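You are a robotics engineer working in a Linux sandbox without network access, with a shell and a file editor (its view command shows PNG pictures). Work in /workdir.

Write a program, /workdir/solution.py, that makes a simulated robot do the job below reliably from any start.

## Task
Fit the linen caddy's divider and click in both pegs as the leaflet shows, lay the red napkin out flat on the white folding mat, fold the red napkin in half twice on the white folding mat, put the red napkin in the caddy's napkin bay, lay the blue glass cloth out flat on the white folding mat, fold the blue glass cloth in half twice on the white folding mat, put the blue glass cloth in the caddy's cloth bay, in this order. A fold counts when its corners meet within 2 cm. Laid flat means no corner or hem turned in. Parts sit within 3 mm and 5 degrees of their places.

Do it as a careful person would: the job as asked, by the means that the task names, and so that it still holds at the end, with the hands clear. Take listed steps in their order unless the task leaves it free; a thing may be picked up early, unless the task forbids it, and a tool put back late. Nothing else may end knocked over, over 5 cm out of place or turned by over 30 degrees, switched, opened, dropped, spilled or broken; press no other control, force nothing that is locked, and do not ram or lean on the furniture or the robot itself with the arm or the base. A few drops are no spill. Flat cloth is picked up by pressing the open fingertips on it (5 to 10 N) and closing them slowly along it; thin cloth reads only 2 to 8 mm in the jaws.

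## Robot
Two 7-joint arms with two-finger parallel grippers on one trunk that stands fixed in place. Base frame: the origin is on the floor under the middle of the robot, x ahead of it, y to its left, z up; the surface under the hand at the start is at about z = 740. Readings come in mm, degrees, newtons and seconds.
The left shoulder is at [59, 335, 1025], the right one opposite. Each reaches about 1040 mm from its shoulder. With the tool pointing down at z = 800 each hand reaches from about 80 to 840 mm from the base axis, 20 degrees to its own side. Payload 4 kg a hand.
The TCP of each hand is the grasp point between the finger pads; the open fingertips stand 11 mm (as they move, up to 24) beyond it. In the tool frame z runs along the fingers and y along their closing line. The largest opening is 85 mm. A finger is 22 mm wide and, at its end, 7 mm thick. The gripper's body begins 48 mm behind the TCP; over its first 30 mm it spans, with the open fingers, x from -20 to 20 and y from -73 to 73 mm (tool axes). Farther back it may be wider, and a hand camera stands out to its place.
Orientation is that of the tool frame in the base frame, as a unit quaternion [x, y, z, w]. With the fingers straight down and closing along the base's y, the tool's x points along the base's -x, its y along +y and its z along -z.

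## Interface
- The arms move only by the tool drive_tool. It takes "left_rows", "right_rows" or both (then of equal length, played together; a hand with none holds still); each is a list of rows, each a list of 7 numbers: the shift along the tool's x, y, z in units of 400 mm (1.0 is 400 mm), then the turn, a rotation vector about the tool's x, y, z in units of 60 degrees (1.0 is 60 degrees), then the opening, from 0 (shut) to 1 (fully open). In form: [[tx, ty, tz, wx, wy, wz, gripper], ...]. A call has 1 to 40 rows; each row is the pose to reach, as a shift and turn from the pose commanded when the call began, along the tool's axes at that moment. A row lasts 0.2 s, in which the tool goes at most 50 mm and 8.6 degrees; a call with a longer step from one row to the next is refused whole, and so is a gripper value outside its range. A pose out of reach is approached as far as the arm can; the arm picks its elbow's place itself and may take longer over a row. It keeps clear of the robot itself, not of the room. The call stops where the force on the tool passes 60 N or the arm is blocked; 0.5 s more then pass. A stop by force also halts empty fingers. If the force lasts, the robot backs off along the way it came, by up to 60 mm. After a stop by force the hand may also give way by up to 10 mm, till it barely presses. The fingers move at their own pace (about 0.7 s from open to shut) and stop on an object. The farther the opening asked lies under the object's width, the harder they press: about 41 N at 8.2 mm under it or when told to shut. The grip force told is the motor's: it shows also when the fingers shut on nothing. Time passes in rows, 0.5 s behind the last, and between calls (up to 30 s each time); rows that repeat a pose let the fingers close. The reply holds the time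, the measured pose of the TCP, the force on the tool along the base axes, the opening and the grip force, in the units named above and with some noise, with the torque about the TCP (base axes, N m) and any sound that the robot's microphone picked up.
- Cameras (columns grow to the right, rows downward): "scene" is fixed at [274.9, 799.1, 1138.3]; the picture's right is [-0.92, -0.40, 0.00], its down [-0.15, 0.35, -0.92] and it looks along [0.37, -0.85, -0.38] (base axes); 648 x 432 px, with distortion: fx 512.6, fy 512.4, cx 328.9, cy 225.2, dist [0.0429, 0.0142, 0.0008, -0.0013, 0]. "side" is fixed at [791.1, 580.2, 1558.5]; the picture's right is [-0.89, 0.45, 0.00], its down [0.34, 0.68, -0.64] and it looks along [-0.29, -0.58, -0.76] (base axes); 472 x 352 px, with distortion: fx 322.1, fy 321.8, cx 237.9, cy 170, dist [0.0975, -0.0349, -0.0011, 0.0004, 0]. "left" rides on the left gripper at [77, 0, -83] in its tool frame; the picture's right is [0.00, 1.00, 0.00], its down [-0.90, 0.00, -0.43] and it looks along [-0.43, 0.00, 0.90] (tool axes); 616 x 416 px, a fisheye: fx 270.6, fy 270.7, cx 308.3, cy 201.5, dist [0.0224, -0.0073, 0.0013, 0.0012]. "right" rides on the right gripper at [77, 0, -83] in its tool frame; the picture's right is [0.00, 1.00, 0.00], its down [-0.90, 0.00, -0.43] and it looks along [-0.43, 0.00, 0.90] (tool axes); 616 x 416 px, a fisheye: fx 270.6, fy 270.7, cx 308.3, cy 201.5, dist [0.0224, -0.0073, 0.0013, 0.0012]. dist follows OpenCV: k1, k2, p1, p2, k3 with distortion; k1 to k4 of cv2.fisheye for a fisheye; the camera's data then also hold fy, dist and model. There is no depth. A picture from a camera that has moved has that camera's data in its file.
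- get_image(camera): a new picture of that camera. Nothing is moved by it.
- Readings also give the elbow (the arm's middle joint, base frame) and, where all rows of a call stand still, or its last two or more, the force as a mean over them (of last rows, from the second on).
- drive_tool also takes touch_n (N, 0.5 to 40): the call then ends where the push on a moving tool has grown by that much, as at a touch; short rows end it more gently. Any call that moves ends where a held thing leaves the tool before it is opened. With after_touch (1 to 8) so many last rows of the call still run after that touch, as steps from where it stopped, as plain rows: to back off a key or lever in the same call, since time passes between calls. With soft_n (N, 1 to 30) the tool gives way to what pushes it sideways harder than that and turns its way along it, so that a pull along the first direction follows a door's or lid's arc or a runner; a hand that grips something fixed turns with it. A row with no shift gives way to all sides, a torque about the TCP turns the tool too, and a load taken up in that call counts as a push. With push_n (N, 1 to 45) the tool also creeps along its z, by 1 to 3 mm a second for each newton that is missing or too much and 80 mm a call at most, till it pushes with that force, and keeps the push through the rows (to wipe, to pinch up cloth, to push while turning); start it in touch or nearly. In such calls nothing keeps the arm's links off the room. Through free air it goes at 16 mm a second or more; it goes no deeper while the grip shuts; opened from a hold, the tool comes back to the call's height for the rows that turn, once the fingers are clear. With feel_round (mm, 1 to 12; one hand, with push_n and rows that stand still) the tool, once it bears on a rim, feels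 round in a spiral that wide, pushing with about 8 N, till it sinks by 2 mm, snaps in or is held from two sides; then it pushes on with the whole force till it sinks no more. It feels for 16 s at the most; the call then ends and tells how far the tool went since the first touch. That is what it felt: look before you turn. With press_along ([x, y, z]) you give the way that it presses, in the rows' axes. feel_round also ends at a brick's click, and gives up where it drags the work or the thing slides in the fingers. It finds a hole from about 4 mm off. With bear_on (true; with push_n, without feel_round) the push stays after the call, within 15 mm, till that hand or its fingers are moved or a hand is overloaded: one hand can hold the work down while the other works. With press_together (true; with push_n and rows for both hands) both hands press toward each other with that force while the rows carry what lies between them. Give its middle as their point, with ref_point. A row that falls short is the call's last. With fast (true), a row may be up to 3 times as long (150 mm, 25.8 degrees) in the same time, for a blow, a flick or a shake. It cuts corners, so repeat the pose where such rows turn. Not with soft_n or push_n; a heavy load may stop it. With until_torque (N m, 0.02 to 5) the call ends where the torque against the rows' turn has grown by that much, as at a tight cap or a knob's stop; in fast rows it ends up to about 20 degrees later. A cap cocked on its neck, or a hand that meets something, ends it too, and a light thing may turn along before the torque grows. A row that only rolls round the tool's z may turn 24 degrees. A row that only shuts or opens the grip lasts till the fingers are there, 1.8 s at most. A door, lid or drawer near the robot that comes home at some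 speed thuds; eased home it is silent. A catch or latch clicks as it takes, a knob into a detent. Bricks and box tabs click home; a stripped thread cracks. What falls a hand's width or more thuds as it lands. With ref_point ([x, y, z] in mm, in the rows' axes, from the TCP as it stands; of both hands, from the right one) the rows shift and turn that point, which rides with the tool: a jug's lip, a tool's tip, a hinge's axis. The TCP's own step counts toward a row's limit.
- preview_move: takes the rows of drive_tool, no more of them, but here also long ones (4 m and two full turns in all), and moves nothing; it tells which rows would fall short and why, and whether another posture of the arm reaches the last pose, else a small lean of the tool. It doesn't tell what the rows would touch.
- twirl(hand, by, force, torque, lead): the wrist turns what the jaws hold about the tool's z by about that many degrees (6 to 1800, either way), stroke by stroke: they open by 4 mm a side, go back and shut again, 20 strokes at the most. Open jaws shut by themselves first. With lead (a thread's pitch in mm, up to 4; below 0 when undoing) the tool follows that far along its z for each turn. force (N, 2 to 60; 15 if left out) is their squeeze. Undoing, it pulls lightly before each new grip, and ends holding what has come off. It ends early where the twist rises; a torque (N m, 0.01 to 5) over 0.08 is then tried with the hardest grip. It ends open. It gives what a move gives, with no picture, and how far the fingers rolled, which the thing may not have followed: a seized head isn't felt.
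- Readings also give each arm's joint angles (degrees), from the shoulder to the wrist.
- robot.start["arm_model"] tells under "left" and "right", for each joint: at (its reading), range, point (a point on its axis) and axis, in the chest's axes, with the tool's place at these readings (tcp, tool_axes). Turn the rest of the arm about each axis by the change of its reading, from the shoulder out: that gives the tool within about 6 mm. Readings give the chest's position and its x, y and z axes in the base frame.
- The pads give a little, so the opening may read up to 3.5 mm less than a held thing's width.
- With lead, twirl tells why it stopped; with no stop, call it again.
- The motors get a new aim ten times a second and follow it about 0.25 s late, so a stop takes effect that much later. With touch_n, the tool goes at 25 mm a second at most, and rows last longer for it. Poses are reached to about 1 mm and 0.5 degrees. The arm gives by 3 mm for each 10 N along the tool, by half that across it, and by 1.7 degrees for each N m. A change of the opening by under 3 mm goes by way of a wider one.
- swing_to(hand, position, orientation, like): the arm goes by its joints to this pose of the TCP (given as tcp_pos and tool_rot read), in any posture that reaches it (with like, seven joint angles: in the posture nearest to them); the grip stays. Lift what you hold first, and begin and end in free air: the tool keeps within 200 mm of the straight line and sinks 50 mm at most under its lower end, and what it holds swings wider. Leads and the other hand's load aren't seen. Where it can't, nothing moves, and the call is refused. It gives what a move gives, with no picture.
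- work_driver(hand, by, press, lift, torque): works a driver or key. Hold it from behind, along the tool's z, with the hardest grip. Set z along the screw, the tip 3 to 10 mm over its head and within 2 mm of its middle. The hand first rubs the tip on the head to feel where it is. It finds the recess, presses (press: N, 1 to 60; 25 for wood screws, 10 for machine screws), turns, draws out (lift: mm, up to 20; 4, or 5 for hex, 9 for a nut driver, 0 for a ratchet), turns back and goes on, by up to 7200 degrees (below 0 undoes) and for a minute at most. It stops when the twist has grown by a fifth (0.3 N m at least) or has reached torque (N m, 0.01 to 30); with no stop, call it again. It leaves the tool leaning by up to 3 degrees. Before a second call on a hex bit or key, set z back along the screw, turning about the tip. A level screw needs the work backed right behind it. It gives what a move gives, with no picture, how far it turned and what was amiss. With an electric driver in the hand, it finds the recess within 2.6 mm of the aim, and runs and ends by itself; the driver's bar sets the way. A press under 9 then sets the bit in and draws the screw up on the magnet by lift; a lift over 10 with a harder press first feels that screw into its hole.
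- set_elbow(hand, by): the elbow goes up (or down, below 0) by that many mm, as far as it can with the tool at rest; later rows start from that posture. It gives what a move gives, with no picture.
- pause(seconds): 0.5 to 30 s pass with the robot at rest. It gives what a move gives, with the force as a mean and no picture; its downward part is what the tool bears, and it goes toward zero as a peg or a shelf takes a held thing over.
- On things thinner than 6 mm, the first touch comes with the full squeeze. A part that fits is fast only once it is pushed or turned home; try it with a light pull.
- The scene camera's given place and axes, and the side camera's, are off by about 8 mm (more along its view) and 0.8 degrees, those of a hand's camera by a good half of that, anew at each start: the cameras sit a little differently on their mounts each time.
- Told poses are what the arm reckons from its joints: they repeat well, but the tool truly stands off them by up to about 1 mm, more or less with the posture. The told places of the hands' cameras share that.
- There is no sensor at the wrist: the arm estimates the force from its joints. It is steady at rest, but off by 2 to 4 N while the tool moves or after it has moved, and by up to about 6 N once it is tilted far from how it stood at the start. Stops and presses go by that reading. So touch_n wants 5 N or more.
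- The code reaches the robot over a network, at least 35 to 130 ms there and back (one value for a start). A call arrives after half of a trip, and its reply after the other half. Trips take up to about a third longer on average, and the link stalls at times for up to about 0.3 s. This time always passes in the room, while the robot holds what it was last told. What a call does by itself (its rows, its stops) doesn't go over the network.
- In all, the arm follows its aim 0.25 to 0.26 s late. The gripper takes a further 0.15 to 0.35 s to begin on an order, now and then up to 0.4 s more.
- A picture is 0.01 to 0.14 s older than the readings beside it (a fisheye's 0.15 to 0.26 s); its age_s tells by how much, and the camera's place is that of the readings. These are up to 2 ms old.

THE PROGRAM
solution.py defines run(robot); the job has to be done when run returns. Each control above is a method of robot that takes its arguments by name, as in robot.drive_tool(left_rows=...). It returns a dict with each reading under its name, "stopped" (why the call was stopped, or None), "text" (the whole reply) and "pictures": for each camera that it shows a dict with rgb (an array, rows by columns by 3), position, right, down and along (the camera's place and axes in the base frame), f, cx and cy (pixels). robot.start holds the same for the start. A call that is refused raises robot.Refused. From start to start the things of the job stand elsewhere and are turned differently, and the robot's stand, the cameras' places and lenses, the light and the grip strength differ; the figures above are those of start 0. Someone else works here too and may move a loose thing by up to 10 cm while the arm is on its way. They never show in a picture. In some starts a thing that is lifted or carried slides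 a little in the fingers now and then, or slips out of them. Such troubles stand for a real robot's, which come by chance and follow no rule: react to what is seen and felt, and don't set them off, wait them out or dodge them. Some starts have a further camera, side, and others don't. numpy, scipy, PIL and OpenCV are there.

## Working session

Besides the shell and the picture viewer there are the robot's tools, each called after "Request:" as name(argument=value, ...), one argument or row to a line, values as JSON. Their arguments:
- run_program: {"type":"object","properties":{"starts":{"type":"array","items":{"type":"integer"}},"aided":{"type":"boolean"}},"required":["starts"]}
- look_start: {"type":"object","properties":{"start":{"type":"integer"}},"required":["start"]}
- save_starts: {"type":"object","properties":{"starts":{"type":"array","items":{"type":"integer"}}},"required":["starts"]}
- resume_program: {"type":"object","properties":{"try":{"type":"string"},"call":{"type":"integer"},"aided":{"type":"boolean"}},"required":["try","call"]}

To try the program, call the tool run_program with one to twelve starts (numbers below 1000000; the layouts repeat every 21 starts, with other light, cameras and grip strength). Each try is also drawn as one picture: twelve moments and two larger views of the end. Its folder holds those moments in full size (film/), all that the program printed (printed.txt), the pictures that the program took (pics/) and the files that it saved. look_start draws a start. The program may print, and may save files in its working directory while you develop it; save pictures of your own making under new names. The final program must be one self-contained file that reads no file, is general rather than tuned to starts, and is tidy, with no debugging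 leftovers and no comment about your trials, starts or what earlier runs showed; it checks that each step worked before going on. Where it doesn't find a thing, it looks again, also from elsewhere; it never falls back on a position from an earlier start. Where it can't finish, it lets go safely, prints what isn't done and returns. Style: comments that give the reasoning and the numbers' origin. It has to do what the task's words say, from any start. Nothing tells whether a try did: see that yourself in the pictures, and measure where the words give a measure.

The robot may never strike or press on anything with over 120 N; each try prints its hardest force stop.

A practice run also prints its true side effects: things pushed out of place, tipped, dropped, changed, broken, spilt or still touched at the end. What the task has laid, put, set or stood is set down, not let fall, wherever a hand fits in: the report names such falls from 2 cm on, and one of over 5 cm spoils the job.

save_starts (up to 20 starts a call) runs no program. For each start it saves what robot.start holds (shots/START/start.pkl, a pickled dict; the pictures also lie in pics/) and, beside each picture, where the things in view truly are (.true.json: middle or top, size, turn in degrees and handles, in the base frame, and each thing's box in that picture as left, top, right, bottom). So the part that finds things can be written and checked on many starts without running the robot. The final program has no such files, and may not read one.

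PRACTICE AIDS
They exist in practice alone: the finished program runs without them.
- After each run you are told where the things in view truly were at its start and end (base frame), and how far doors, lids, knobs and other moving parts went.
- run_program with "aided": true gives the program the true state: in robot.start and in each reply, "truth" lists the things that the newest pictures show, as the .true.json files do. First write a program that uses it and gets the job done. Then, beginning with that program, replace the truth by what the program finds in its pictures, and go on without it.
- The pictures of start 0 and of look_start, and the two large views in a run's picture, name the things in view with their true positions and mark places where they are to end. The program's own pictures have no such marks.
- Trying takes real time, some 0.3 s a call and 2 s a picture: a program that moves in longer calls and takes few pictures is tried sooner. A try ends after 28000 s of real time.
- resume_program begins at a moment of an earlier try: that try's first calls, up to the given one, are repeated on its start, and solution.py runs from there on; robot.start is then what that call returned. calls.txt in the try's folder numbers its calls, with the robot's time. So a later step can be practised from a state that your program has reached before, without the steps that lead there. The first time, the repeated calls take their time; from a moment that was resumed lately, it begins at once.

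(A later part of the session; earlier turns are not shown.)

```bash
cd /workdir && wc -l src/*.py dev/devhead.py && cat dev/mk.sh && cat src/10_geometry.py src/20_motion.py
```

```text
   118 src/10_geometry.py
   366 src/20_motion.py
   168 src/30_eyes.py
   183 src/40_find.py
    84 src/50_bench.py
   193 src/60_parts.py
   105 src/70_outline.py
   272 src/75_hands.py
    96 src/78_touch.py
   277 src/80_cloth.py
   224 src/85_fold.py
    46 src/88_stow.py
   186 dev/devhead.py
  2318 total
#!/bin/bash
# mk.sh experiment.py -> solution.py (library + dev helpers + experiment); also dev/lib.py
cd /workdir
cat src/[1-8]*.py dev/devhead.py > dev/lib.py
[ -n "$1" ] && cat dev/lib.py "$1" > solution.py && python3 -m py_compile solution.py
exit 0
import collections
import itertools

import numpy as np
import cv2
from scipy import ndimage, optimize
from scipy.spatial.transform import Rotation

HANDS = ('left', 'right')
UP = np.array([0.0, 0.0, 1.0])


# ---------------------------------------------------------------- geometry

def unit(v):
    v = np.asarray(v, float)
    return v / (np.linalg.norm(v, axis=-1, keepdims=True) + 1e-12)


def heading(degrees):
    """Level unit vector; 0 is straight ahead, 90 is the robot's left."""
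    return np.array([np.cos(np.radians(degrees)), np.sin(np.radians(degrees)), 0.0])


def bearing(v):
    return float(np.degrees(np.arctan2(v[1], v[0])))


def wrap(degrees, period=360.0):
    return (degrees + period / 2) % period - period / 2


def at(point, z):
    return np.array([point[0], point[1], z], float)


def grid(*values):
    return np.stack(np.meshgrid(*values, indexing='ij'), -1).reshape(-1, len(values)).astype(float)


def length(v):
    return np.linalg.norm(v, axis=-1)


def angle(a, b):
    return np.degrees(np.arccos(np.clip((unit(a) * unit(b)).sum(-1), -1, 1)))


def turn(axis, degrees):
    cross, radians = np.cross(np.eye(3), unit(axis)), np.radians(degrees)[..., None, None]
    return np.eye(3) + np.sin(radians) * cross + (1 - np.cos(radians)) * (cross @ cross)


def tool(yaw, lean=0.0):
    """Tool axes with the fingers down and the camera on the side `yaw`.

    `lean` swings the fingertips toward that side. It turns about the closing line, so both
    fingertips stay at one height."""
    return turn(UP, yaw) @ turn([0, 1, 0], -lean) @ np.diag([1.0, -1.0, -1.0])


def leaning(yaw, lean):
    """Like tool(), with the fingertips swung along a level vector whose length is in degrees."""
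    return Rotation.from_rotvec(np.radians(np.cross(lean, UP))).as_matrix() @ tool(yaw)


def yaw_and_lean(axes):
    """The inverse of leaning()."""
    level = at(axes[:, 2], 0)
    lean = unit(level) * np.degrees(np.arctan2(np.linalg.norm(level), -axes[2, 2]))
    return bearing(Rotation.from_rotvec(np.radians(np.cross(UP, lean))).apply(axes[:, 0])), lean


def project(cam, points):
    """Pixels at which a camera shows points of the base frame."""
    d = np.asarray(points, float) - cam['position']
    x, y, z = d @ cam['right'], d @ cam['down'], d @ cam['along']
    k = cam['dist']
    if cam['model'] == 'fisheye':
        r = np.hypot(x, y) + 1e-9
        t = np.arctan2(r, z)
        t2 = t * t
        s = t * (1 + t2 * (k[0] + t2 * (k[1] + t2 * (k[2] + t2 * k[3])))) / r
        u, v = x * s, y * s
    else:
        z = np.maximum(z, 1e-3)
        x, y = np.clip(x / z, -2, 2), np.clip(y / z, -2, 2)
        r2 = x * x + y * y
        s = 1 + r2 * (k[0] + r2 * (k[1] + r2 * k[4]))
        u = x * s + 2 * k[2] * x * y + k[3] * (r2 + 2 * x * x)
        v = y * s + k[2] * (r2 + 2 * y * y) + 2 * k[3] * x * y
    return np.stack([cam['f'] * u + cam['cx'], cam['fy'] * v + cam['cy']], -1)


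def rays(cam, pixels):
    """Unit directions in the base frame along which pixels look."""
    pixels = np.asarray(pixels, float)
    flat = pixels.reshape(-1, 2)
    x, y = (flat[:, 0] - cam['cx']) / cam['f'], (flat[:, 1] - cam['cy']) / cam['fy']
    k = cam['dist']
    if cam['model'] == 'fisheye':
        r = np.hypot(x, y) + 1e-12
        t = r
        for _ in range(6):
            t2 = t * t
            t = r / (1 + t2 * (k[0] + t2 * (k[1] + t2 * (k[2] + t2 * k[3]))))
        d = np.stack([np.sin(t) * x / r, np.sin(t) * y / r, np.cos(t)], -1)
    else:
        q = cv2.undistortPoints(np.stack([x, y], -1)[:, None], np.eye(3), np.array(k, float))[:, 0]
        d = unit(np.c_[q, np.ones(len(q))])
    return (d @ np.array([cam['right'], cam['down'], cam['along']])).reshape(*pixels.shape[:-1], 3)


def on_level(cam, pixels, z):
    """Where pixels meet the level plane at height z."""
    d = rays(cam, pixels)
    return cam['position'] + d * ((z - cam['position'][2]) / np.minimum(d[..., 2], -1e-3))[..., None]


# ---------------------------------------------------------------- arms

TIP = 23.5  # the fingertips' distance beyond the TCP at openings up to 40 mm
CAMERA = np.array([77.0, 0.0, -83.0])  # a hand camera's place in its tool frame


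def finger_reach(opening):
    """The same at any opening: each finger swings on a 57 mm link, which leaves 11 mm when wide open."""
    return TIP - 56.7 + np.sqrt(57 ** 2 - (opening / 2 - 6) ** 2)


class Setback(Exception):
    """A step went wrong; the hands let go, and it is tried again from a new look."""


class Unreached(Setback):
    """An arm can't go the way that was asked."""


def clearance(place, axes, opening, obstacles):
    """The least distance from the hand to obstacles, given as (one end, other end, radius, top)."""
    gap = opening / 2
    sections = [(11, gap, TIP), (11, gap + 7, TIP), (11, gap + 8, 10), (12, gap + 9, 2), (12, gap + 10, -5), (16, gap + 18, -12),
                (18, gap + 22, -20), (19, gap + 27, -33), (20, gap + 32, -48), (20, 0, -48), (38, 45, -78), (38, 0, -78)]
    points = np.array([(a * x, b * y, z) for x, y, z in sections for a in (-1, 1) for b in (-1, 1)]
                      + [CAMERA + (x, y, z) for x in (-14, 14) for y in (-20, 20) for z in (-14, 14)])
    points = points @ np.swapaxes(axes, -1, -2) + place[..., None, :]
    least = np.full(place.shape[:-1], np.inf)
    for one, other, radius, top in obstacles:
        line, offsets = (other - one)[:2], (points - one)[..., :2]
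        share = np.clip(offsets @ line / (line @ line + 1e-9), 0, 1)
        beside = length(offsets - share[..., None] * line) - radius
        least = np.minimum(least, np.maximum(beside, points[..., 2] - top).min(-1))
    return least


class ArmModel:
    """The joint chain of robot.start['arm_model'], used to judge reach and to name postures."""

    def __init__(self, model, chest, chest_axes):
        axes = np.array(chest_axes, float).T
        self.points = np.array(model['point']) @ axes.T + chest
        self.axes = unit(np.array(model['axis']) @ axes.T)
        self.rest = np.array(model['at'], float)
        self.limits = np.array(model['range'], float)
        self.tcp = axes @ model['tcp'] + chest
        self.tool = axes @ np.array(model['tool_axes']).T
        self.shoulder = at(self.points[0], self.points[1][2])
        self.upper = np.linalg.norm(self.points[3] - self.points[1])
        self.fore = np.linalg.norm(self.points[5] - self.points[3])
        self.hand = np.linalg.norm(self.tcp - self.points[5])

    def forward(self, angles):
        """Tool place, tool axes and Jacobian (mm and radians) at these joint angles."""
        rot, shift, points, axes = np.eye(3), np.zeros(3), [], []
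        steps = Rotation.from_rotvec(self.axes * np.radians(angles - self.rest)[:, None]).as_matrix()
        for point, axis, step in zip(self.points, self.axes, steps):
            points.append(rot @ point + shift)
            axes.append(rot @ axis)
            shift = shift + rot @ (point - step @ point)
            rot = rot @ step
        tcp = rot @ self.tcp + shift
        return tcp, rot @ self.tool, np.r_[np.cross(axes, tcp - np.array(points)).T, np.array(axes).T]

    def posture(self, place, axes):
        """Elbow-up joint angles for a pose: the posture with the most room to every joint limit."""
        way = bearing(place - self.hand * axes[:, 2] - self.shoulder)
        angles = np.array([way * self.axes[0][2], 40.0, 0.0, 80.0, 0.0, 50.0, 0.0])
        weight = np.array([1, 1, 1, 300, 300, 300.0])
        for _ in range(60):
            tcp, rot, jacobian = self.forward(angles)
            miss = np.r_[place - tcp, Rotation.from_matrix(axes @ rot.T).as_rotvec()] * weight
            if np.linalg.norm(miss) < 0.5:
                break
            jacobian = jacobian * weight[:, None]
            jacobian[:, 2] = 0  # the upper arm doesn't roll, which keeps the elbow on top
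            step = np.degrees(jacobian.T @ np.linalg.solve(jacobian @ jacobian.T + 400 * np.eye(6), miss))
            angles = np.clip(angles + step * min(1, 25 / np.abs(step).max()), *self.limits.T)
        return angles

    def elbow(self, wrist):
        """Where the elbow is when it stays on top."""
        span, line = length(wrist - self.shoulder)[..., None], unit(wrist - self.shoulder)
        along = np.clip((self.upper ** 2 - self.fore ** 2 + span ** 2) / (2 * span), -self.upper, self.upper)
        return self.shoulder + along * line + np.sqrt(self.upper ** 2 - along ** 2) * unit(UP - line[..., 2:] * line)

    def wrist(self, place, axes):
        """The wrist's place and the angles of its three joints, the first of them without its sign."""
        wrist = place - self.hand * axes[..., 2]
        forearm = wrist - self.elbow(wrist)
        hinge = np.cross(axes[..., 2], forearm)
        return (wrist, angle(hinge, np.cross(wrist - self.shoulder, UP)), angle(forearm, axes[..., 2]),
                np.degrees(np.arctan2((hinge * axes[..., 0]).sum(-1), (hinge * axes[..., 1]).sum(-1))))

    def slack(self, place, axes):
        """How comfortably poses are reached, in mm (a degree counts as 3 mm); below 0 they aren't."""
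        wrist, twist, bend, roll = self.wrist(place, axes)
        span, trunk = length(wrist - self.shoulder), np.hypot(wrist[..., 0], np.maximum(wrist[..., 2] - self.shoulder[2], 0))
        ahead = ((self.elbow(wrist) - self.shoulder) * unit((wrist - self.shoulder) * [1, 1, 0])).sum(-1)
        # The elbow's limit of 145 degrees leaves a span of 245 mm, an upright upper arm and a straight
        # wrist are singular, and the two roll joints end at 175 degrees.
        return np.minimum.reduce([self.upper + self.fore - 10 - span, span - 265, trunk - 200, ahead - 50, 3 * (112 - bend),
                                  3 * (bend - 20), 3 * (160 - np.abs(roll)), 3 * (120 - twist)])

    def balls(self, place, axes):
        """The arm at a pose as balls (x, y, z, radius): fingers, knuckles, camera, hand and links."""
        hand = np.array([(0, 20, 10, 14), (0, -20, 10, 14), (0, 32, -35, 22), (0, -32, -35, 22), (*CAMERA, 25)]
                        + [(0, 0, -z, 45) for z in range(100, 311, 70)], float)
        hand[:, :3] = hand[:, :3] @ axes.T + place
        elbow = self.elbow(hand[-1, :3])
        links = np.r_[np.linspace(hand[-1, :3], elbow, 6), np.linspace(elbow, self.shoulder, 7)]
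        return np.r_[hand, np.insert(links, 3, 48, axis=1)]

    def outward(self, place):
        return unit(at(np.asarray(place) - self.shoulder, 0))

    def unwound(self, yaw, place):
        """A yaw as the last joint has to reach it: its dead zone is with the camera toward the shoulder."""
        way = bearing(self.outward(place))
        return way + wrap(yaw - way)

    def eased(self, points, axes, ahead=0.0):
        """These axes, leaned as little as it takes to bring the spot `ahead` of the TCP to all of the points."""
        leans = np.arange(-48, 49, 4.0)
        turned = turn(np.cross(self.outward(points[-1]), UP), leans) @ axes
        slack = np.min([self.slack(point - ahead * turned[..., 2], turned) for point in points], 0)
        return turned[np.argmax(np.minimum(slack, 5) - 0.2 * np.abs(leans))]

    def easy(self, point, yaw, ahead=0.0, liked=0.0):
        """The pose nearest to upright that brings the spot `ahead` of the TCP to a point with room to spare."""
        def pose(lean):
            axes = leaning(yaw, lean * self.outward(point))
            return point - ahead * axes[:, 2], axes
        return pose(max(np.arange(-45, 66, 3.0), key=lambda a: min(self.slack(*pose(a)), 25) - 0.1 * abs(a - liked)))


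class Robot:
    """The robot's controls in terms of poses in the base frame; openings are in mm."""

    FULL = 85.0

    def __init__(self, robot):
        self.api = robot
        self.state = dict(robot.start)
        chest = np.array(self.state['chest position'], float)
        self.arm = {h: ArmModel(self.state['arm_model'][h], chest, self.state['chest axes']) for h in HANDS}
        self.asked = {h: min(self.FULL, self.opening(h)) for h in HANDS}
        self.empty = {h: 0.0 for h in HANDS}  # what the jaws read when shut on nothing

    def place(self, hand):
        return np.array(self.state[hand + '_tcp_pos'], float)

    def axes(self, hand):
        return Rotation.from_quat(self.state[hand + '_tool_rot']).as_matrix()

    def opening(self, hand):
        return float(self.state[hand + '_opening'])

    def force(self, hand):
        return np.array(self.state[hand + '_contact_force'], float)

    def tips(self, hand):
        return self.place(hand) + TIP * self.axes(hand)[:, 2]

    def holding(self, hand, least=0.45):
        """Cloth that is about to slide out adds 0.7 mm to what empty jaws read, a whole layer 1.5 mm."""
        return self.asked[hand] == 0 and self.opening(hand) > self.empty[hand] + least

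    def gap(self, left, right):
        """The room between the two arms at these poses."""
        a, b = self.arm['left'].balls(*left[:2]), self.arm['right'].balls(*right[:2])
        return (length(a[:, None, :3] - b[:, :3]) - a[:, 3:] - b[:, 3]).min()

    def note(self, reply):
        self.state.update(reply)
        return reply

    def pause(self, seconds):
        return self.note(self.api.pause(seconds=seconds))

    def raise_elbows(self, hands):
        """Turns of the tool swing the elbow out, and then the wrist runs into its limits. True if one had to rise."""
        sunk = {h: self.arm[h].elbow(self.place(h) - self.arm[h].hand * self.axes(h)[:, 2])[2] - self.state[h + '_elbow'][2] for h in hands}
        for hand in hands:
            if sunk[hand] > 20:
                t0 = self.state['time_s']  #DEV
                self.note(self.api.set_elbow(hand=hand, by=float(sunk[hand])))
                print('   elbow', hand, round(sunk[hand]), 'dt %.1f' % (self.state['time_s'] - t0), np.round(self.state[hand + '_joint angles']).astype(int).tolist())  #DEV
        return max(sunk.values()) > 20

    def picture(self, camera):
        return self.note(self.api.get_image(camera=camera))['pictures'][camera]

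    def rows(self, paths):
        """drive_tool's rows for lists of (place, axes, opening), for one hand or both together."""
        rows = {}
        for hand, path in paths.items():
            place, axes = self.place(hand), self.axes(hand)
            rows[hand + '_rows'] = [[*(axes.T @ (p - place) / 400).tolist(),
                                     *(np.degrees(Rotation.from_matrix(axes.T @ r).as_rotvec()) / 60).tolist(),
                                     float(np.clip((width or 0) / self.FULL, 0, 1))] for p, r, width in path]
        return rows

    def reaches(self, paths):
        """Whether the robot itself finds that these poses can be passed in turn."""
        reply = self.api.preview_move(**self.rows(paths))
        if 'every row is in reach' not in reply['text']: print('  PREVIEW', reply['text'][:260].replace('\n', ' | '))  #DEV
        return 'every row is in reach' in reply['text']

    def drive(self, paths, **options):
        reply = self.note(self.api.drive_tool(**self.rows(paths), **options))
        self.asked.update({hand: path[-1][2] for hand, path in paths.items()})
        reply['short'] = any('out of reach' in key for key in reply)
        if reply['short']: print('SHORT', [(k, v) for k, v in reply.items() if 'out of reach' in k], {h[0]: np.round(reply[h + '_joint angles']).astype(int).tolist() for h in paths})  #DEV
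        return reply

    @staticmethod
    def between(start, goal, count, arm=None):
        """Rows from one pose to the next. The yaw goes the short way, or as the last joint of `arm` allows."""
        (yaw0, lean0), (yaw1, lean1) = yaw_and_lean(start[1]), yaw_and_lean(goal[1])
        if arm is None or abs(wrap(yaw1 - yaw0)) < 30:
            yaw1 = yaw0 + wrap(yaw1 - yaw0)
        else:
            yaw0, yaw1 = arm.unwound(yaw0, start[0]), arm.unwound(yaw1, goal[0])
        return [(start[0] + (goal[0] - start[0]) * s, leaning(yaw0 + (yaw1 - yaw0) * s, lean0 + (lean1 - lean0) * s),
                 goal[2]) for s in np.arange(1, count + 1) / count]

    @staticmethod
    def longest_row(start, rows, step):
        """The longest of these rows as a share of what a row may be (8.6 degrees, less a margin)."""
        return max(max(np.linalg.norm(b[0] - a[0]) / step, np.degrees(Rotation.from_matrix(a[1].T @ b[1]).magnitude()) / 8.2)
                   for a, b in zip([start] + rows, rows))

    def go(self, ways, step=45.0, rest=0, **options):
        """Move through waypoints (place, axes, opening) on straight lines; None keeps a value.

        Two hands pass their waypoints together. `rest` rows stand still at the end."""
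        now = {h: self.pose(h) for h in ways}
        legs = []
        for leg in zip(*ways.values()):
            now = {h: tuple(old if new is None else new for old, new in zip(now[h], point))
                   for h, point in zip(ways, leg)}
            legs.append(now)
        raised = False
        while True:
            now = first = {h: self.pose(h) for h in ways}
            rows = []
            for index, goals in enumerate(legs):
                count = 1
                while True:
                    part = {h: self.between(now[h], goals[h], count) for h in ways}
                    excess = max(self.longest_row(now[h], part[h], step) for h in ways)
                    if excess <= 1:
                        break
                    count = int(np.ceil(count * excess))
                rows += [(index, {h: part[h][k] for h in ways}) for k in range(count)]
                now = goals
            rows += rows[-1:] * rest
            # A call has 40 rows at most, and a turn vector is unique only below 180 degrees.
            count = next((k for k, (_, row) in enumerate(rows[:40]) if any(
                Rotation.from_matrix(first[h][1].T @ row[h][1]).magnitude() > np.radians(170) for h in ways)), 40)
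            held = [h for h in HANDS if self.holding(h)]
            reply = self.drive({h: [row[h] for _, row in rows[:count]] for h in ways}, **options)
            if 'left the tool' in (reply['stopped'] or ''):
                # Cloth that only brushed the fingers ends a call too, so it is the jaws that tell.
                self.pause(0.7)
                if any(self.asked[h] == 0 and not self.holding(h) for h in held):
                    raise Setback('it slid from the fingers')
                print('  (left the tool, going on)')  #DEV
            elif reply['stopped'] and 'touch_n' not in options:
                raise Setback(reply['stopped'])
            elif reply['short'] and any(length(self.place(h) - legs[-1][h][0]) > 6 for h in ways):
                if raised or not self.raise_elbows(ways):
                    raise Unreached('a pose is out of reach')
                raised = True
            elif count >= len(rows) or reply['stopped'] or reply['short']:
                return reply
            reached = min(range(len(rows[:count])), key=lambda k: sum(
                length(rows[k][1][h][0] - self.place(h)) + 100 * np.linalg.norm(rows[k][1][h][1] - self.axes(h)) for h in ways))
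            legs = legs[rows[min(reached + 1, len(rows) - 1)][0]:]

    def move(self, hand, place=None, axes=None, opening=None, **options):
        place = None if place is None else np.asarray(place, float)
        return self.go({hand: [(place, axes, opening)]}, **options)

    def pose(self, hand):
        return self.place(hand), self.axes(hand), self.asked[hand]

    def route(self, hand, goal, level):
        """Waypoints up to a level, across and down to a goal, leaned as little as the arm's reach demands."""
        arm, start = self.arm[hand], self.pose(hand)
        goal = tuple(old if new is None else new for old, new in zip(start, goal))
        first, last = ((at(place, max(place[2], level)), axes, opening) for place, axes, opening in (start, goal))
        return [(place, arm.eased([place], axes), opening)
                for place, axes, opening in [first] + self.between(first, last, 5, arm)] + [goal]

    def travel(self, goals, rest=0, level=880.0):
        """Take hands to poses (place, axes, opening) over the top of everything on the table."""
        routes = {h: self.route(h, goal, level) for h, goal in goals.items()}
        orders = [[tuple(routes)]] + [[HANDS[:1], HANDS[1:]], [HANDS[1:], HANDS[:1]]] * (len(routes) == 2)

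        def room(order):
            now, least = {h: self.pose(h) for h in HANDS}, 35
            for hands, k in itertools.product(order, range(7)):
                now.update({h: routes[h][k] for h in hands})
                least = min(least, self.gap(now['left'], now['right']))
            return least

        try:
            if any(self.wound(h) for h in routes):
                raise Unreached('an arm is wound up')
            for hands in max(orders, key=room):
                self.go({h: routes[h] for h in hands}, rest=rest)
            return
        except Setback as trouble:
            print('travel:', trouble)  #DEV
            if not isinstance(trouble, Unreached):
                raise
        # The straight way leads past a joint's end or the other arm, so each arm goes by its joints.
        for hand, route in routes.items():
            if self.place(hand)[2] < level:
                self.drive({hand: [(self.place(hand) + rise * UP, *self.pose(hand)[1:]) for rise in (40, 80, 120)]})
        for hand, route in routes.items():
            if not self.swing(hand, at(route[-2][0], max(route[-2][0][2], level + 60)), route[-2][1]):
                raise Setback('the %s arm finds no way' % hand)
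        self.go({h: route[-1:] for h, route in routes.items()}, rest=rest)

    def wound(self, hand):
        """Whether the shoulder or the wrist has flipped over, which leaves their joints little room."""
        return np.abs(self.state[hand + '_joint angles'])[[0, 2, 4]].max() > 125

    def parked(self, hand):
        """A pose out to the hand's own side, clear of everything that the other arm does."""
        side = 1 if hand == 'left' else -1
        return np.array([470.0, side * 530, 960]), tool(side * 20, 10), None

    def viewing(self, hand, target, height, yaws=None, back=0.0):
        """A pose whose camera looks at a target from `height`, from as little behind it as the arm allows."""
        arm = self.arm[hand]
        way = bearing(arm.outward(target))
        options = []
        for yaw in way + np.arange(-90, 91, 30) if yaws is None else yaws:
            for behind in back + np.arange(0, 1.1 * height, 20):
                # At a lean of 17 degrees, straight down lies in the middle of the picture's free part.
                axes = tool(yaw, 17 + np.degrees(np.arctan2(behind, height)))
                place = target + height * UP - behind * heading(yaw) - axes @ CAMERA
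                options.append((min(arm.slack(place, axes), 20) - 0.05 * behind - 0.02 * abs(wrap(yaw - way)), place, axes))
        return (*max(options, key=lambda option: option[0])[1:], self.FULL)

    def push(self, hand, force, **options):
        """Push straight down from where the hand is."""
        return self.drive({hand: [self.pose(hand)] * 3}, push_n=force,
                          press_along=(self.axes(hand).T @ -UP).tolist(), **options)

    def swing(self, hand, place, axes):
        """Go by the joints into the elbow-up posture; False if the robot finds no way."""
        try:
            self.note(self.api.swing_to(hand=hand, position=[float(v) for v in place],
                                        orientation=Rotation.from_matrix(axes).as_quat().tolist(),
                                        like=self.arm[hand].posture(np.asarray(place, float), axes).tolist()))
        except self.api.Refused as e:
            print('swing refused', e)  #DEV
            return False
        return True
```

```bash
cd /workdir && cat src/75_hands.py src/78_touch.py
```

```text
# ---------------------------------------------------------------- handling cloth

# A point of a hand's course. `tips` are places for the fingertips' lowest point, all with the same
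# tool axes. The fingers close along `way`. `pitch` puts the wrist ahead along the way and `roll` to
# the left of it; each degree that reach takes from the pitch costs `firm`.
Station = collections.namedtuple('Station', 'tips way pitch firm opening roll care', defaults=(0, 0, 0))
# A pinch: the outer finger lands `outside` an edge and the inner one `width` mm farther `inward`.
# Of that width the outer finger covers `sweep`. It is lower by `drop`, which lets it scrape the mat.
# A leaning fingertip scrapes with one corner only, so each square degree of lean costs `care`.
Grip = collections.namedtuple('Grip', 'edge inward width outside sweep drop care')

WIPE = 38.0
LEANS = np.arange(-44, 45, 4.0)


def edge_grip(bench, edge, inward, width, outside=6, drop=2.2):
    """A pinch on the cloth's edge. The wider it is, the better it holds and the more it kinks the cloth.

    The inner finger holds the cloth still and the outer one sweeps, but only as far as the mat's
    edge if it lands beside the mat: it would catch on that step."""
    steps = np.arange(0, width + 1, 2.0)
    ends = edge + (steps[:, None, None] - outside) * inward + np.outer([-11, 11], np.cross(UP, inward))
    inside = (MAT_HALF - np.abs((ends - bench.mat) @ bench.mat_axes)[..., :2]).min(2).max(1)
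    catches = inside[0] < 2 and inside.max() > -2
    return Grip(edge, inward, width, outside, steps[np.argmax(inside > -4)] if catches else width, drop,
                np.interp(width, (44, 52), (0.15, 0.03)))


def anchor(grip):
    """Where the fingers meet."""
    return grip.edge + (grip.sweep - grip.outside) * grip.inward


def pinch_station(bench, grip):
    outer, inner = (grip.edge + (along - grip.outside) * grip.inward for along in (0, grip.width))
    drop = grip.drop + bench.floor(inner) - bench.floor(outer)
    return Station([at((outer + inner) / 2, bench.floor(outer))], grip.inward, -np.degrees(drop / grip.width), 4, grip.width, 0, grip.care)


def release_station(tips, way, pitch=15, wipe=WIPE):
    """Pinched cloth stands upright in the jaws; pitched ahead, it falls forward when they open."""
    return Station([tips, tips + wipe * way], way, pitch, 0.6, 16)


def hand_options(bench, hand, course, facing, liked):
    """For each lean about the closing line that the hand may grip with: its cost and the poses along a course.

    `liked` is the lean of a grip that is already made."""
    arm, every = bench.bot.arm[hand], np.arange(len(LEANS))
    gripping = LEANS if liked is None else np.full(len(LEANS), liked)
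    total, chosen, wound = (0.4 * np.abs(gripping) + course[0].care * gripping ** 2) * (liked is None), [], None
    for tips, way, pitch, firm, opening, roll, _ in course:
        # Only in free air may the hand roll otherwise than wished.
        changes, rolls = grid(np.arange(-60, 61, 5) if firm < 1 else [0],
                              roll + np.arange(-45, 46, 15) if firm < 0.3 else [roll]).T
        axes = turn(np.cross(UP, way), pitch + changes) @ tool(bearing(way) + 90 * facing, LEANS[:, None] - facing * rolls)
        offsets = -TIP * axes[..., 2] + (np.abs(axes[..., 2, :2]) @ [11, opening / 2 + 4])[..., None] * UP
        cost = firm * np.abs(changes) + 0.12 * np.abs(rolls - roll)
        for point in tips:
            cost = cost + np.interp(arm.slack(point + offsets, axes), (-300, 6, 60), (900, 1, 0))
            if point[2] < CADDY_FLOOR + 70:
                cost = cost + np.interp(clearance(point + offsets, axes, opening, bench.obstacles()), (-40, 1, 6), (1500, 25, 0))
        # A change of lean twists the cloth in the jaws, and the last joint can't pass from one of its ends to the other.
        twist = np.abs(LEANS - gripping[:, None])[..., None]
        cost = cost + (1e3 * twist if firm >= 1 else firm * (0.2 * twist + 0.012 * twist ** 2))
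        last_joint = arm.wrist(tips[0] + offsets, axes)[3]
        cost = cost + np.interp(np.abs(last_joint), (110, 135, 160), (0, 2, 15))
        if wound is not None:
            cost = cost + np.maximum(np.abs(last_joint - wound[:, None, None]) - 100, 0)
        if not chosen and liked is not None:
            cost = cost + 1e3 * (every[:, None] != every)[..., None]
        best = np.unravel_index(cost.reshape(len(LEANS), -1).argmin(1), last_joint.shape)
        total, wound = total + cost[(every, *best)], last_joint[best]
        chosen.append([(tips[0] + offset, rot, None) for offset, rot in zip(offsets[best], axes[best])])
    return list(zip(total, zip(*chosen)))


def plan(bench, courses, facings=None, leans=None, room=28):
    """The cheapest poses along one or two hands' courses that keep the arms apart, and their cost.

    A facing is 1 for the camera left of the way and -1 for right."""
    options = [sorted((option for facing in ((1, -1) if facings is None else facings[hand])
                       for option in hand_options(bench, hand, course, facing, leans[hand] if leans else None)),
                      key=lambda option: option[0])[:20] for hand, course in courses.items()]
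    for choice in sorted(itertools.product(*options), key=lambda choice: sum(cost for cost, _ in choice)):
        poses = {hand: list(option[1]) for hand, option in zip(courses, choice)}
        if len(poses) == 1 or all(bench.bot.gap(*pair) > room for pair in zip(poses['left'], poses['right'])):
            return sum(cost for cost, _ in choice), poses
    return np.inf, None


def lean_of(axes):
    return np.degrees(np.arcsin(axes[2, 0]))


def facing_of(axes, way):
    return 1 if np.cross(way, axes[:, 0])[2] > 0 else -1


def facing_away(grips):
    """Facings that keep two hands' cameras on their outer sides."""
    middle = np.mean([anchor(grip) for grip in grips.values()], 0)
    return {h: (1 if np.cross(grip.inward, anchor(grip) - middle)[2] > 0 else -1,) for h, grip in grips.items()}


def hover(bench, grips, poses):
    """Go above the first poses of the courses, and tell whether the robot finds all of them in reach."""
    bot = bench.bot
    for hand in set(HANDS) - set(grips):
        bench.alone(HANDS[hand == 'left'])
    # Hands that work side by side turn into their poses farther apart.
    middle = np.mean([poses[h][0][0] for h in grips], 0)
    aside = {h: unit(poses[h][0][0] - middle) * max(110 - length(poses[h][0][0] - middle), 0) for h in grips}
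    bot.travel({h: (poses[h][0][0] + aside[h] + 60 * UP, poses[h][0][1], grip.width) for h, grip in grips.items()})
    bot.go({h: [(poses[h][0][0] + 35 * UP, None, None)] for h in grips}, step=30, rest=1)
    bot.raise_elbows(grips)
    joints(bench, 'hover')  #DEV
    return bot.reaches(poses)


def first_in_reach(bench, options):
    """Hover for the cheapest of (cost, grips, poses, ...) that the robot can carry out, and return it."""
    for option in sorted(options, key=lambda option: option[0])[:4]:
        if option[0] < 150 and hover(bench, *option[1:3]):
            return option
    raise Setback('the arms would not reach')


def pinch(bench, grips, poses, press=12):
    """Press the open fingertips down and close them slowly, then lift a little to see that they hold."""
    bot = bench.bot
    for attempt in range(3):
        # A miss has pushed the edge in, so the next try is wider on that side.
        widths = {h: grip.width + 9 * attempt for h, grip in grips.items()}
        sweeps = {h: (2 * grip.sweep / grip.width - 1) * grip.inward for h, grip in grips.items()}
        starts = {h: (poses[h][0][0] + 3.6 * attempt * sweeps[h], poses[h][0][1], widths[h]) for h in grips}
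        if attempt and any(clearance(*start, bench.obstacles()) < 1 for start in starts.values()):
            break
        bot.go({h: [(place + rise * UP, axes, width) for rise in (22, 22, 22, 4)[0 if attempt else 2:]]
                for h, (place, axes, width) in starts.items()}, step=30, rest=1)
        first = dict(widths)  #DEV
        for _ in range(3):
            # A row that only shuts would last till the fingers are there, hence the 0.3 mm to and fro.
            widths = {h: bot.opening(h) for h in grips}
            shares = np.r_[0, 0, np.linspace(0, 1, 3 + int(max(widths.values()) / 5)), 1]
            if not bot.drive({h: [(bot.place(h) + 0.42 * widths[h] * share * sweeps[h] + 0.3 * (k % 2) * grip.inward,
                                   bot.axes(h), widths[h] * (1 - share)) for k, share in enumerate(shares)]
                              for h, grip in grips.items()}, push_n=press)['stopped']:
                break
        # The first 4 mm only take the push off, which lets the jaws finish closing.
        bot.drive({h: [(bot.place(h) + rise * UP, bot.axes(h), 0) for rise in (4, 4.3, 4)] for h in grips})
        if any(bot.opening(h) > 20 for h in grips):
            bot.go({h: [(None, None, widths[h]), (bot.place(h) + 60 * UP, None, None)] for h in grips})
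            raise Setback('the fingers caught on something hard')
        bot.drive({h: [(bot.place(h) + rise * UP + rise / 2 * sweeps[h], bot.axes(h), 0) for rise in (8, 15, 15)] for h in grips})
        print('  pinched', [(h[0], 'W%d' % first[h], 'lean%d' % lean_of(bot.axes(h)), bot.opening(h)) for h in grips], in_jaws(bench, grips))  #DEV
        grips = {h: grip for h, grip in grips.items() if not bot.holding(h, 1.15)}
        if not grips:
            return
    raise Setback('the fingers missed the cloth')


def room_ahead(bench, place, axes, opening, way, wanted):
    """How much of a wanted way a hand can go before it comes within 3 mm of the caddy or the holder."""
    steps = np.arange(0, wanted + 1, 2.0)
    blocked = clearance(place + steps[:, None] * way, axes, opening, bench.obstacles()) < 3
    return steps[max(blocked.argmax() - 1, 0)] if blocked.any() else wanted


def release(bench, ways, wipe=WIPE):
    """Open while moving on, so that the rear finger stays behind the cloth and then strokes it down."""
    bot = bench.bot
    starts = {h: bot.place(h) for h in ways}
    room = {h: room_ahead(bench, starts[h], bot.axes(h), 16, way, wipe) for h, way in ways.items()}
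    bot.drive({h: [(starts[h] + min(ahead, room[h]) * way, bot.axes(h), 16) for ahead in (0, 1, 3, 5, 6, 6)] for h, way in ways.items()})
    bot.go({h: [(starts[h] + room[h] * way + rise * UP, None, None) for rise in (0, 30)] for h, way in ways.items()}, step=12)


def lay_hem(bench, ways):
    """Let go of a hem that stands in the jaws, and turn it down.

    The rear finger follows the hem's own arc: a level stroke would drag the cloth along."""
    bot = bench.bot
    starts = {h: bot.place(h) for h in ways}
    room = {h: room_ahead(bench, starts[h] - 3 * UP, bot.axes(h), 14, way, 24) for h, way in ways.items()}
    arc = (0, 0), (1, 0), (3, 0), (5, 0), (5, 0), (5, 7), (5, 14), (12, 13), (18, 9), (22, 3), (24, -2), (24, -3), (24, -3), (24, 8), (24, 35)
    print('  room', room)  #DEV
    bot.drive({h: [(starts[h] + min(ahead, room[h]) * way + rise * UP, bot.axes(h), 14) for ahead, rise in arc] for h, way in ways.items()})


def smoothing_station(bench, pin, outward, pitch):
    return Station([at(pin + along * outward, bench.floor(pin) + 1.5) for along in (4, 35)], outward, -pitch, 4, 70, 0, 0.03)


def smooth(bench, pins, pitch=1.2):
    """Hold the cloth down with one finger and sweep the other one outward over it, by opening the jaws.

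    That turns down what stands up, opens what is turned in on top and draws out ridges, all without
    shifting the cloth. `pins` lists (where the holding finger goes, the way outward); two hands
    work at a time where they can."""
    bot, pins = bench.bot, list(pins)

    def pose(hand, opening, rise):
        station, axes = stations[hand], poses[hand][0][1]
        across = axes[:, 1] * np.sign(axes[:, 1] @ station.way)
        return (station.tips[0] + (opening / 2 - 4) * across - finger_reach(opening) * axes[:, 2]
                + (11 * abs(axes[2, 0]) + rise) * UP, axes)

    while pins:
        options = []
        for shares in [{h: 0} for h in HANDS] + [dict(zip(HANDS, pair)) for k in range(1, len(pins)) for pair in ((0, k), (k, 0))]:
            if len(shares) == 1 or (pins[shares['left']][0] - pins[shares['right']][0])[1] > 120:
                stations = {h: smoothing_station(bench, *pins[k], pitch) for h, k in shares.items()}
                cost, poses = plan(bench, {h: [station] for h, station in stations.items()})
                options.append((cost - 12 * len(shares), shares, stations, poses))
        cost, shares, stations, poses = min(options, key=lambda option: option[0])
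        pins = [pin for k, pin in enumerate(pins) if k not in shares.values()]
        if cost > 60:
            print('  smooth skipped', round(cost))  #DEV
            continue
        bot.travel({h: (*pose(h, 8, 30), 8) if h in shares else bot.parked(h) for h in HANDS}, level=830)
        bot.go({h: [(*pose(h, 8, 4), 8)] for h in shares}, step=25, rest=1)
        # The fingers begin a row later than the arm, so they are told a row earlier.
        openings = np.r_[8, 8, 8, np.linspace(8, 70, 13), 70, 70]
        bot.drive({h: [(*pose(h, before, 4 - 0.3 * (k % 2)), opening) for k, (before, opening) in enumerate(zip(openings, openings[1:]))]
                   for h in shares}, push_n=P['ironF'])
        print('  smoothed', round(cost), [(h[0], 'lean%d' % lean_of(bot.axes(h)), 'z%.1f' % (bot.place(h) - pose(h, 70, 0)[0])[2], bot.opening(h), bot.force(h).round().tolist()) for h in shares], bot.state['stopped'] or '')  #DEV
        bot.go({h: [(bot.place(h) + 30 * UP, None, None)] for h in shares}, step=25)


def drag(bench, hand):
    """Let the cloth hang from one hand and lay it out toward the right, so that a corner trails on the mat."""
    bot = bench.bot
    start, end = bench.on_mat(10, 135), bench.on_mat(P['drag_x'], -215)
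    way = unit(end - start)
    # The longest hang is the diagonal, 420 mm.
    course = [Station([start + (end - start) * share + rise * UP], way, 10, 0.1)
              for share, rise in ((0, 420), (0.05, 330), (0.45, 150), (0.86, 45))]
    poses = plan(bench, {hand: course + [release_station(end + 6 * UP, way, 25)]}, leans={hand: 0})[1][hand]
    bot.travel({hand: poses[0]}, rest=2, level=1020)
    bot.raise_elbows([hand])
    bot.go({hand: poses[1:]}, step=35)
    head = bot.tips(hand)
    release(bench, {hand: way})
    return head, way


def put_down(bench):
    """After a setback: lay down whatever cloth is still held, and lift the hands clear."""
    bot = bench.bot
    high = [h for h in HANDS if bot.holding(h) and bot.tips(h)[2] > CADDY_RIM + 30]
    try:
        if len(high) == 2:
            # The plain way for two hands: ahead and down as far as they get, without turning.
            shift = bench.on_mat(110, -20, MAT_TOP + 25) - (bot.tips('left') + bot.tips('right')) / 2
            bot.drive({h: bot.between(bot.pose(h), (bot.place(h) + shift, bot.axes(h), 0), 16) for h in HANDS})
            high = [h for h in HANDS if bot.tips(h)[2] > CADDY_RIM + 30][-1:]
        free = [h for h in HANDS if h not in high]
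        bot.go({h: [(None, None, max(bot.asked[h], 25))] for h in free}, rest=3)
        bot.travel({h: bot.parked(h) for h in free})
        for hand in high:
            drag(bench, hand)
    except Setback as trouble:
        print('  put_down:', trouble)  #DEV
        for hand in HANDS:
            if bot.holding(hand):
                place, axes, _ = bot.pose(hand)
                level = CADDY_RIM + 60 if clearance(at(place, MAT_TOP + 45), axes, 30, bench.obstacles()) < 5 else MAT_TOP + 45
                bot.drive({hand: bot.between(bot.pose(hand), (at(place, level), axes, 0), 14)})
            bot.drive({hand: [(bot.place(hand) + rise * UP, bot.axes(hand), 40) for rise in (0, 0, 0, 30, 60)]})


# ---------------------------------------------------------------- fingertip work

LAYER = 1.2  # by so much each layer of cloth lifts a fingertip that presses with 6 N
FACE = grid(np.arange(-11, 12, 2), np.arange(-7, 8, 2), TIP)  # the end of the shut fingers, in the tool frame


def share_out(bench, regions, way):
    """Who works on each region (a list of points) with shut fingertips, and with which tool axes.

    Returns turns, each {hand: (index of the region, axes)}. Two hands work at once where they can."""
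    def best(shares):
        cost, poses = min((plan(bench, {h: [Station(regions[k], closing, 0, 0.6, 2, 0, 0.02)] for h, k in shares.items()}, room=50)
                           for closing in (way, np.cross(UP, way))), key=lambda option: option[0])
        return cost, poses and {h: (k, poses[h][0][1]) for h, k in shares.items()}

    singles = [min((best({h: k}) for h in HANDS), key=lambda option: option[0]) for k in range(len(regions))]
    print('   share', [round(c) for c, _ in singles])  #DEV
    if max(cost for cost, _ in singles) > 150:
        raise Unreached('no fingertip gets there')
    options = [(sum(cost for cost, _ in singles) + 25, [turn for _, turn in singles])]
    if len(regions) == 2 and length(np.array(regions[0])[:, None] - regions[1]).min() > 170:
        for order in itertools.permutations(range(2)):
            if (regions[order[0]][0] - regions[order[1]][0])[1] > -60:
                cost, together = best(dict(zip(HANDS, order)))
                options.append((cost, [together]))
    return min(options, key=lambda option: option[0])[1]


def touching(point, axes, inwards=()):
    """The TCP's place at which the shut fingertips stand on a point, or reach just up to it along some ways."""
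    face = FACE @ axes.T
    low = face[face[:, 2] < face[:, 2].min() + LAYER / 2]
    reach = sum(inward * ((low - low.mean(0)) @ inward).max() for inward in inwards)
    return point - at(low.mean(0) + reach, face[:, 2].min())


def approach(bench, poses):
    """Bring shut fingertips 28 mm over where they will touch, above any standing tip. A hand without work is parked."""
    bot = bench.bot
    above = {h: (place + 28 * UP, axes, 0) for h, (place, axes) in poses.items()}
    if all(length(bot.place(h) - above[h][0]) < 110 and np.abs(bot.axes(h) - above[h][1]).max() < 0.1 for h in above):
        bot.go({h: [(at(bot.place(h), above[h][0][2]), None, 0), above[h]] for h in above}, step=32)
    else:
        bot.travel({h: above.get(h) or bot.parked(h) for h in HANDS}, level=860, rest=1)


def lift_off(bench, hands):
    """The first millimetres go slowly: they take off the push, and with it the arm's sideways strain."""
    bot = bench.bot
    bot.drive({h: [(bot.place(h) + rise * UP, bot.axes(h), 0) for rise in (2, 4, 12, 28)] for h in hands})


def nudge(bench, shifts, way):
    """Press a fingertip on the cloth at each point and slide it by its shift.

    The pads grip cloth better than the mat does, and the mat better than cloth, so only the top layer follows."""
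    bot = bench.bot
    for turn in share_out(bench, [[point, point + shift] for point, shift in shifts], way):
        poses = {h: (touching(shifts[k][0], axes), axes) for h, (k, axes) in turn.items()}
        approach(bench, poses)
        count = min(2 + int(max(length(shifts[k][1]) for k, _ in turn.values()) / 4), 30)
        before = own_or_none(bench)  #DEV
        bot.drive({h: [(poses[h][0] + rise * UP + share * shifts[k][1], axes, 0)
                       for rise, share in [(16, 0)] + [(7, share) for share in np.r_[[0] * 4, np.linspace(0, 1, count), 1]]]
                   for h, (k, axes) in turn.items()}, push_n=P['nudgeF'])
        lift_off(bench, turn)
        moved(bench, before, [shifts[k][1] for k, _ in turn.values()])  #DEV


def feel(bench, regions, way, searches):
    """Run a search in each region and return their results.

    A search is a generator: it yields the arguments of touching() and is sent the height felt there."""
    bot, results = bench.bot, [None] * len(searches)
    for turn in share_out(bench, regions, way):
        asked = {h: next(searches[k]) for h, (k, _) in turn.items()}
        while asked:
            poses = {h: (touching(point, turn[h][1], inwards), turn[h][1]) for h, (point, inwards) in asked.items()}
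            approach(bench, poses)
            bot.drive({h: [(place + rise * UP, axes, 0) for rise in [16] + [7] * 7] for h, (place, axes) in poses.items()}, push_n=6)
            if any(bot.force(h)[2] < 4.5 for h in poses):
                print('   (unsettled)', [bot.force(h)[2] for h in poses])  #DEV
                bot.drive({h: [bot.pose(h)] * 5 for h in poses}, push_n=6)
            heights = {h: bot.place(h)[2] - poses[h][0][2] for h in poses}
            felt(bench, asked, heights)  #DEV
            for hand, height in heights.items():
                try:
                    asked[hand] = searches[turn[hand][0]].send(height)
                except StopIteration as end:
                    results[turn[hand][0]] = end.value
                    del asked[hand]
            if len(asked) < len(poses):
                lift_off(bench, poses)
    return results
```

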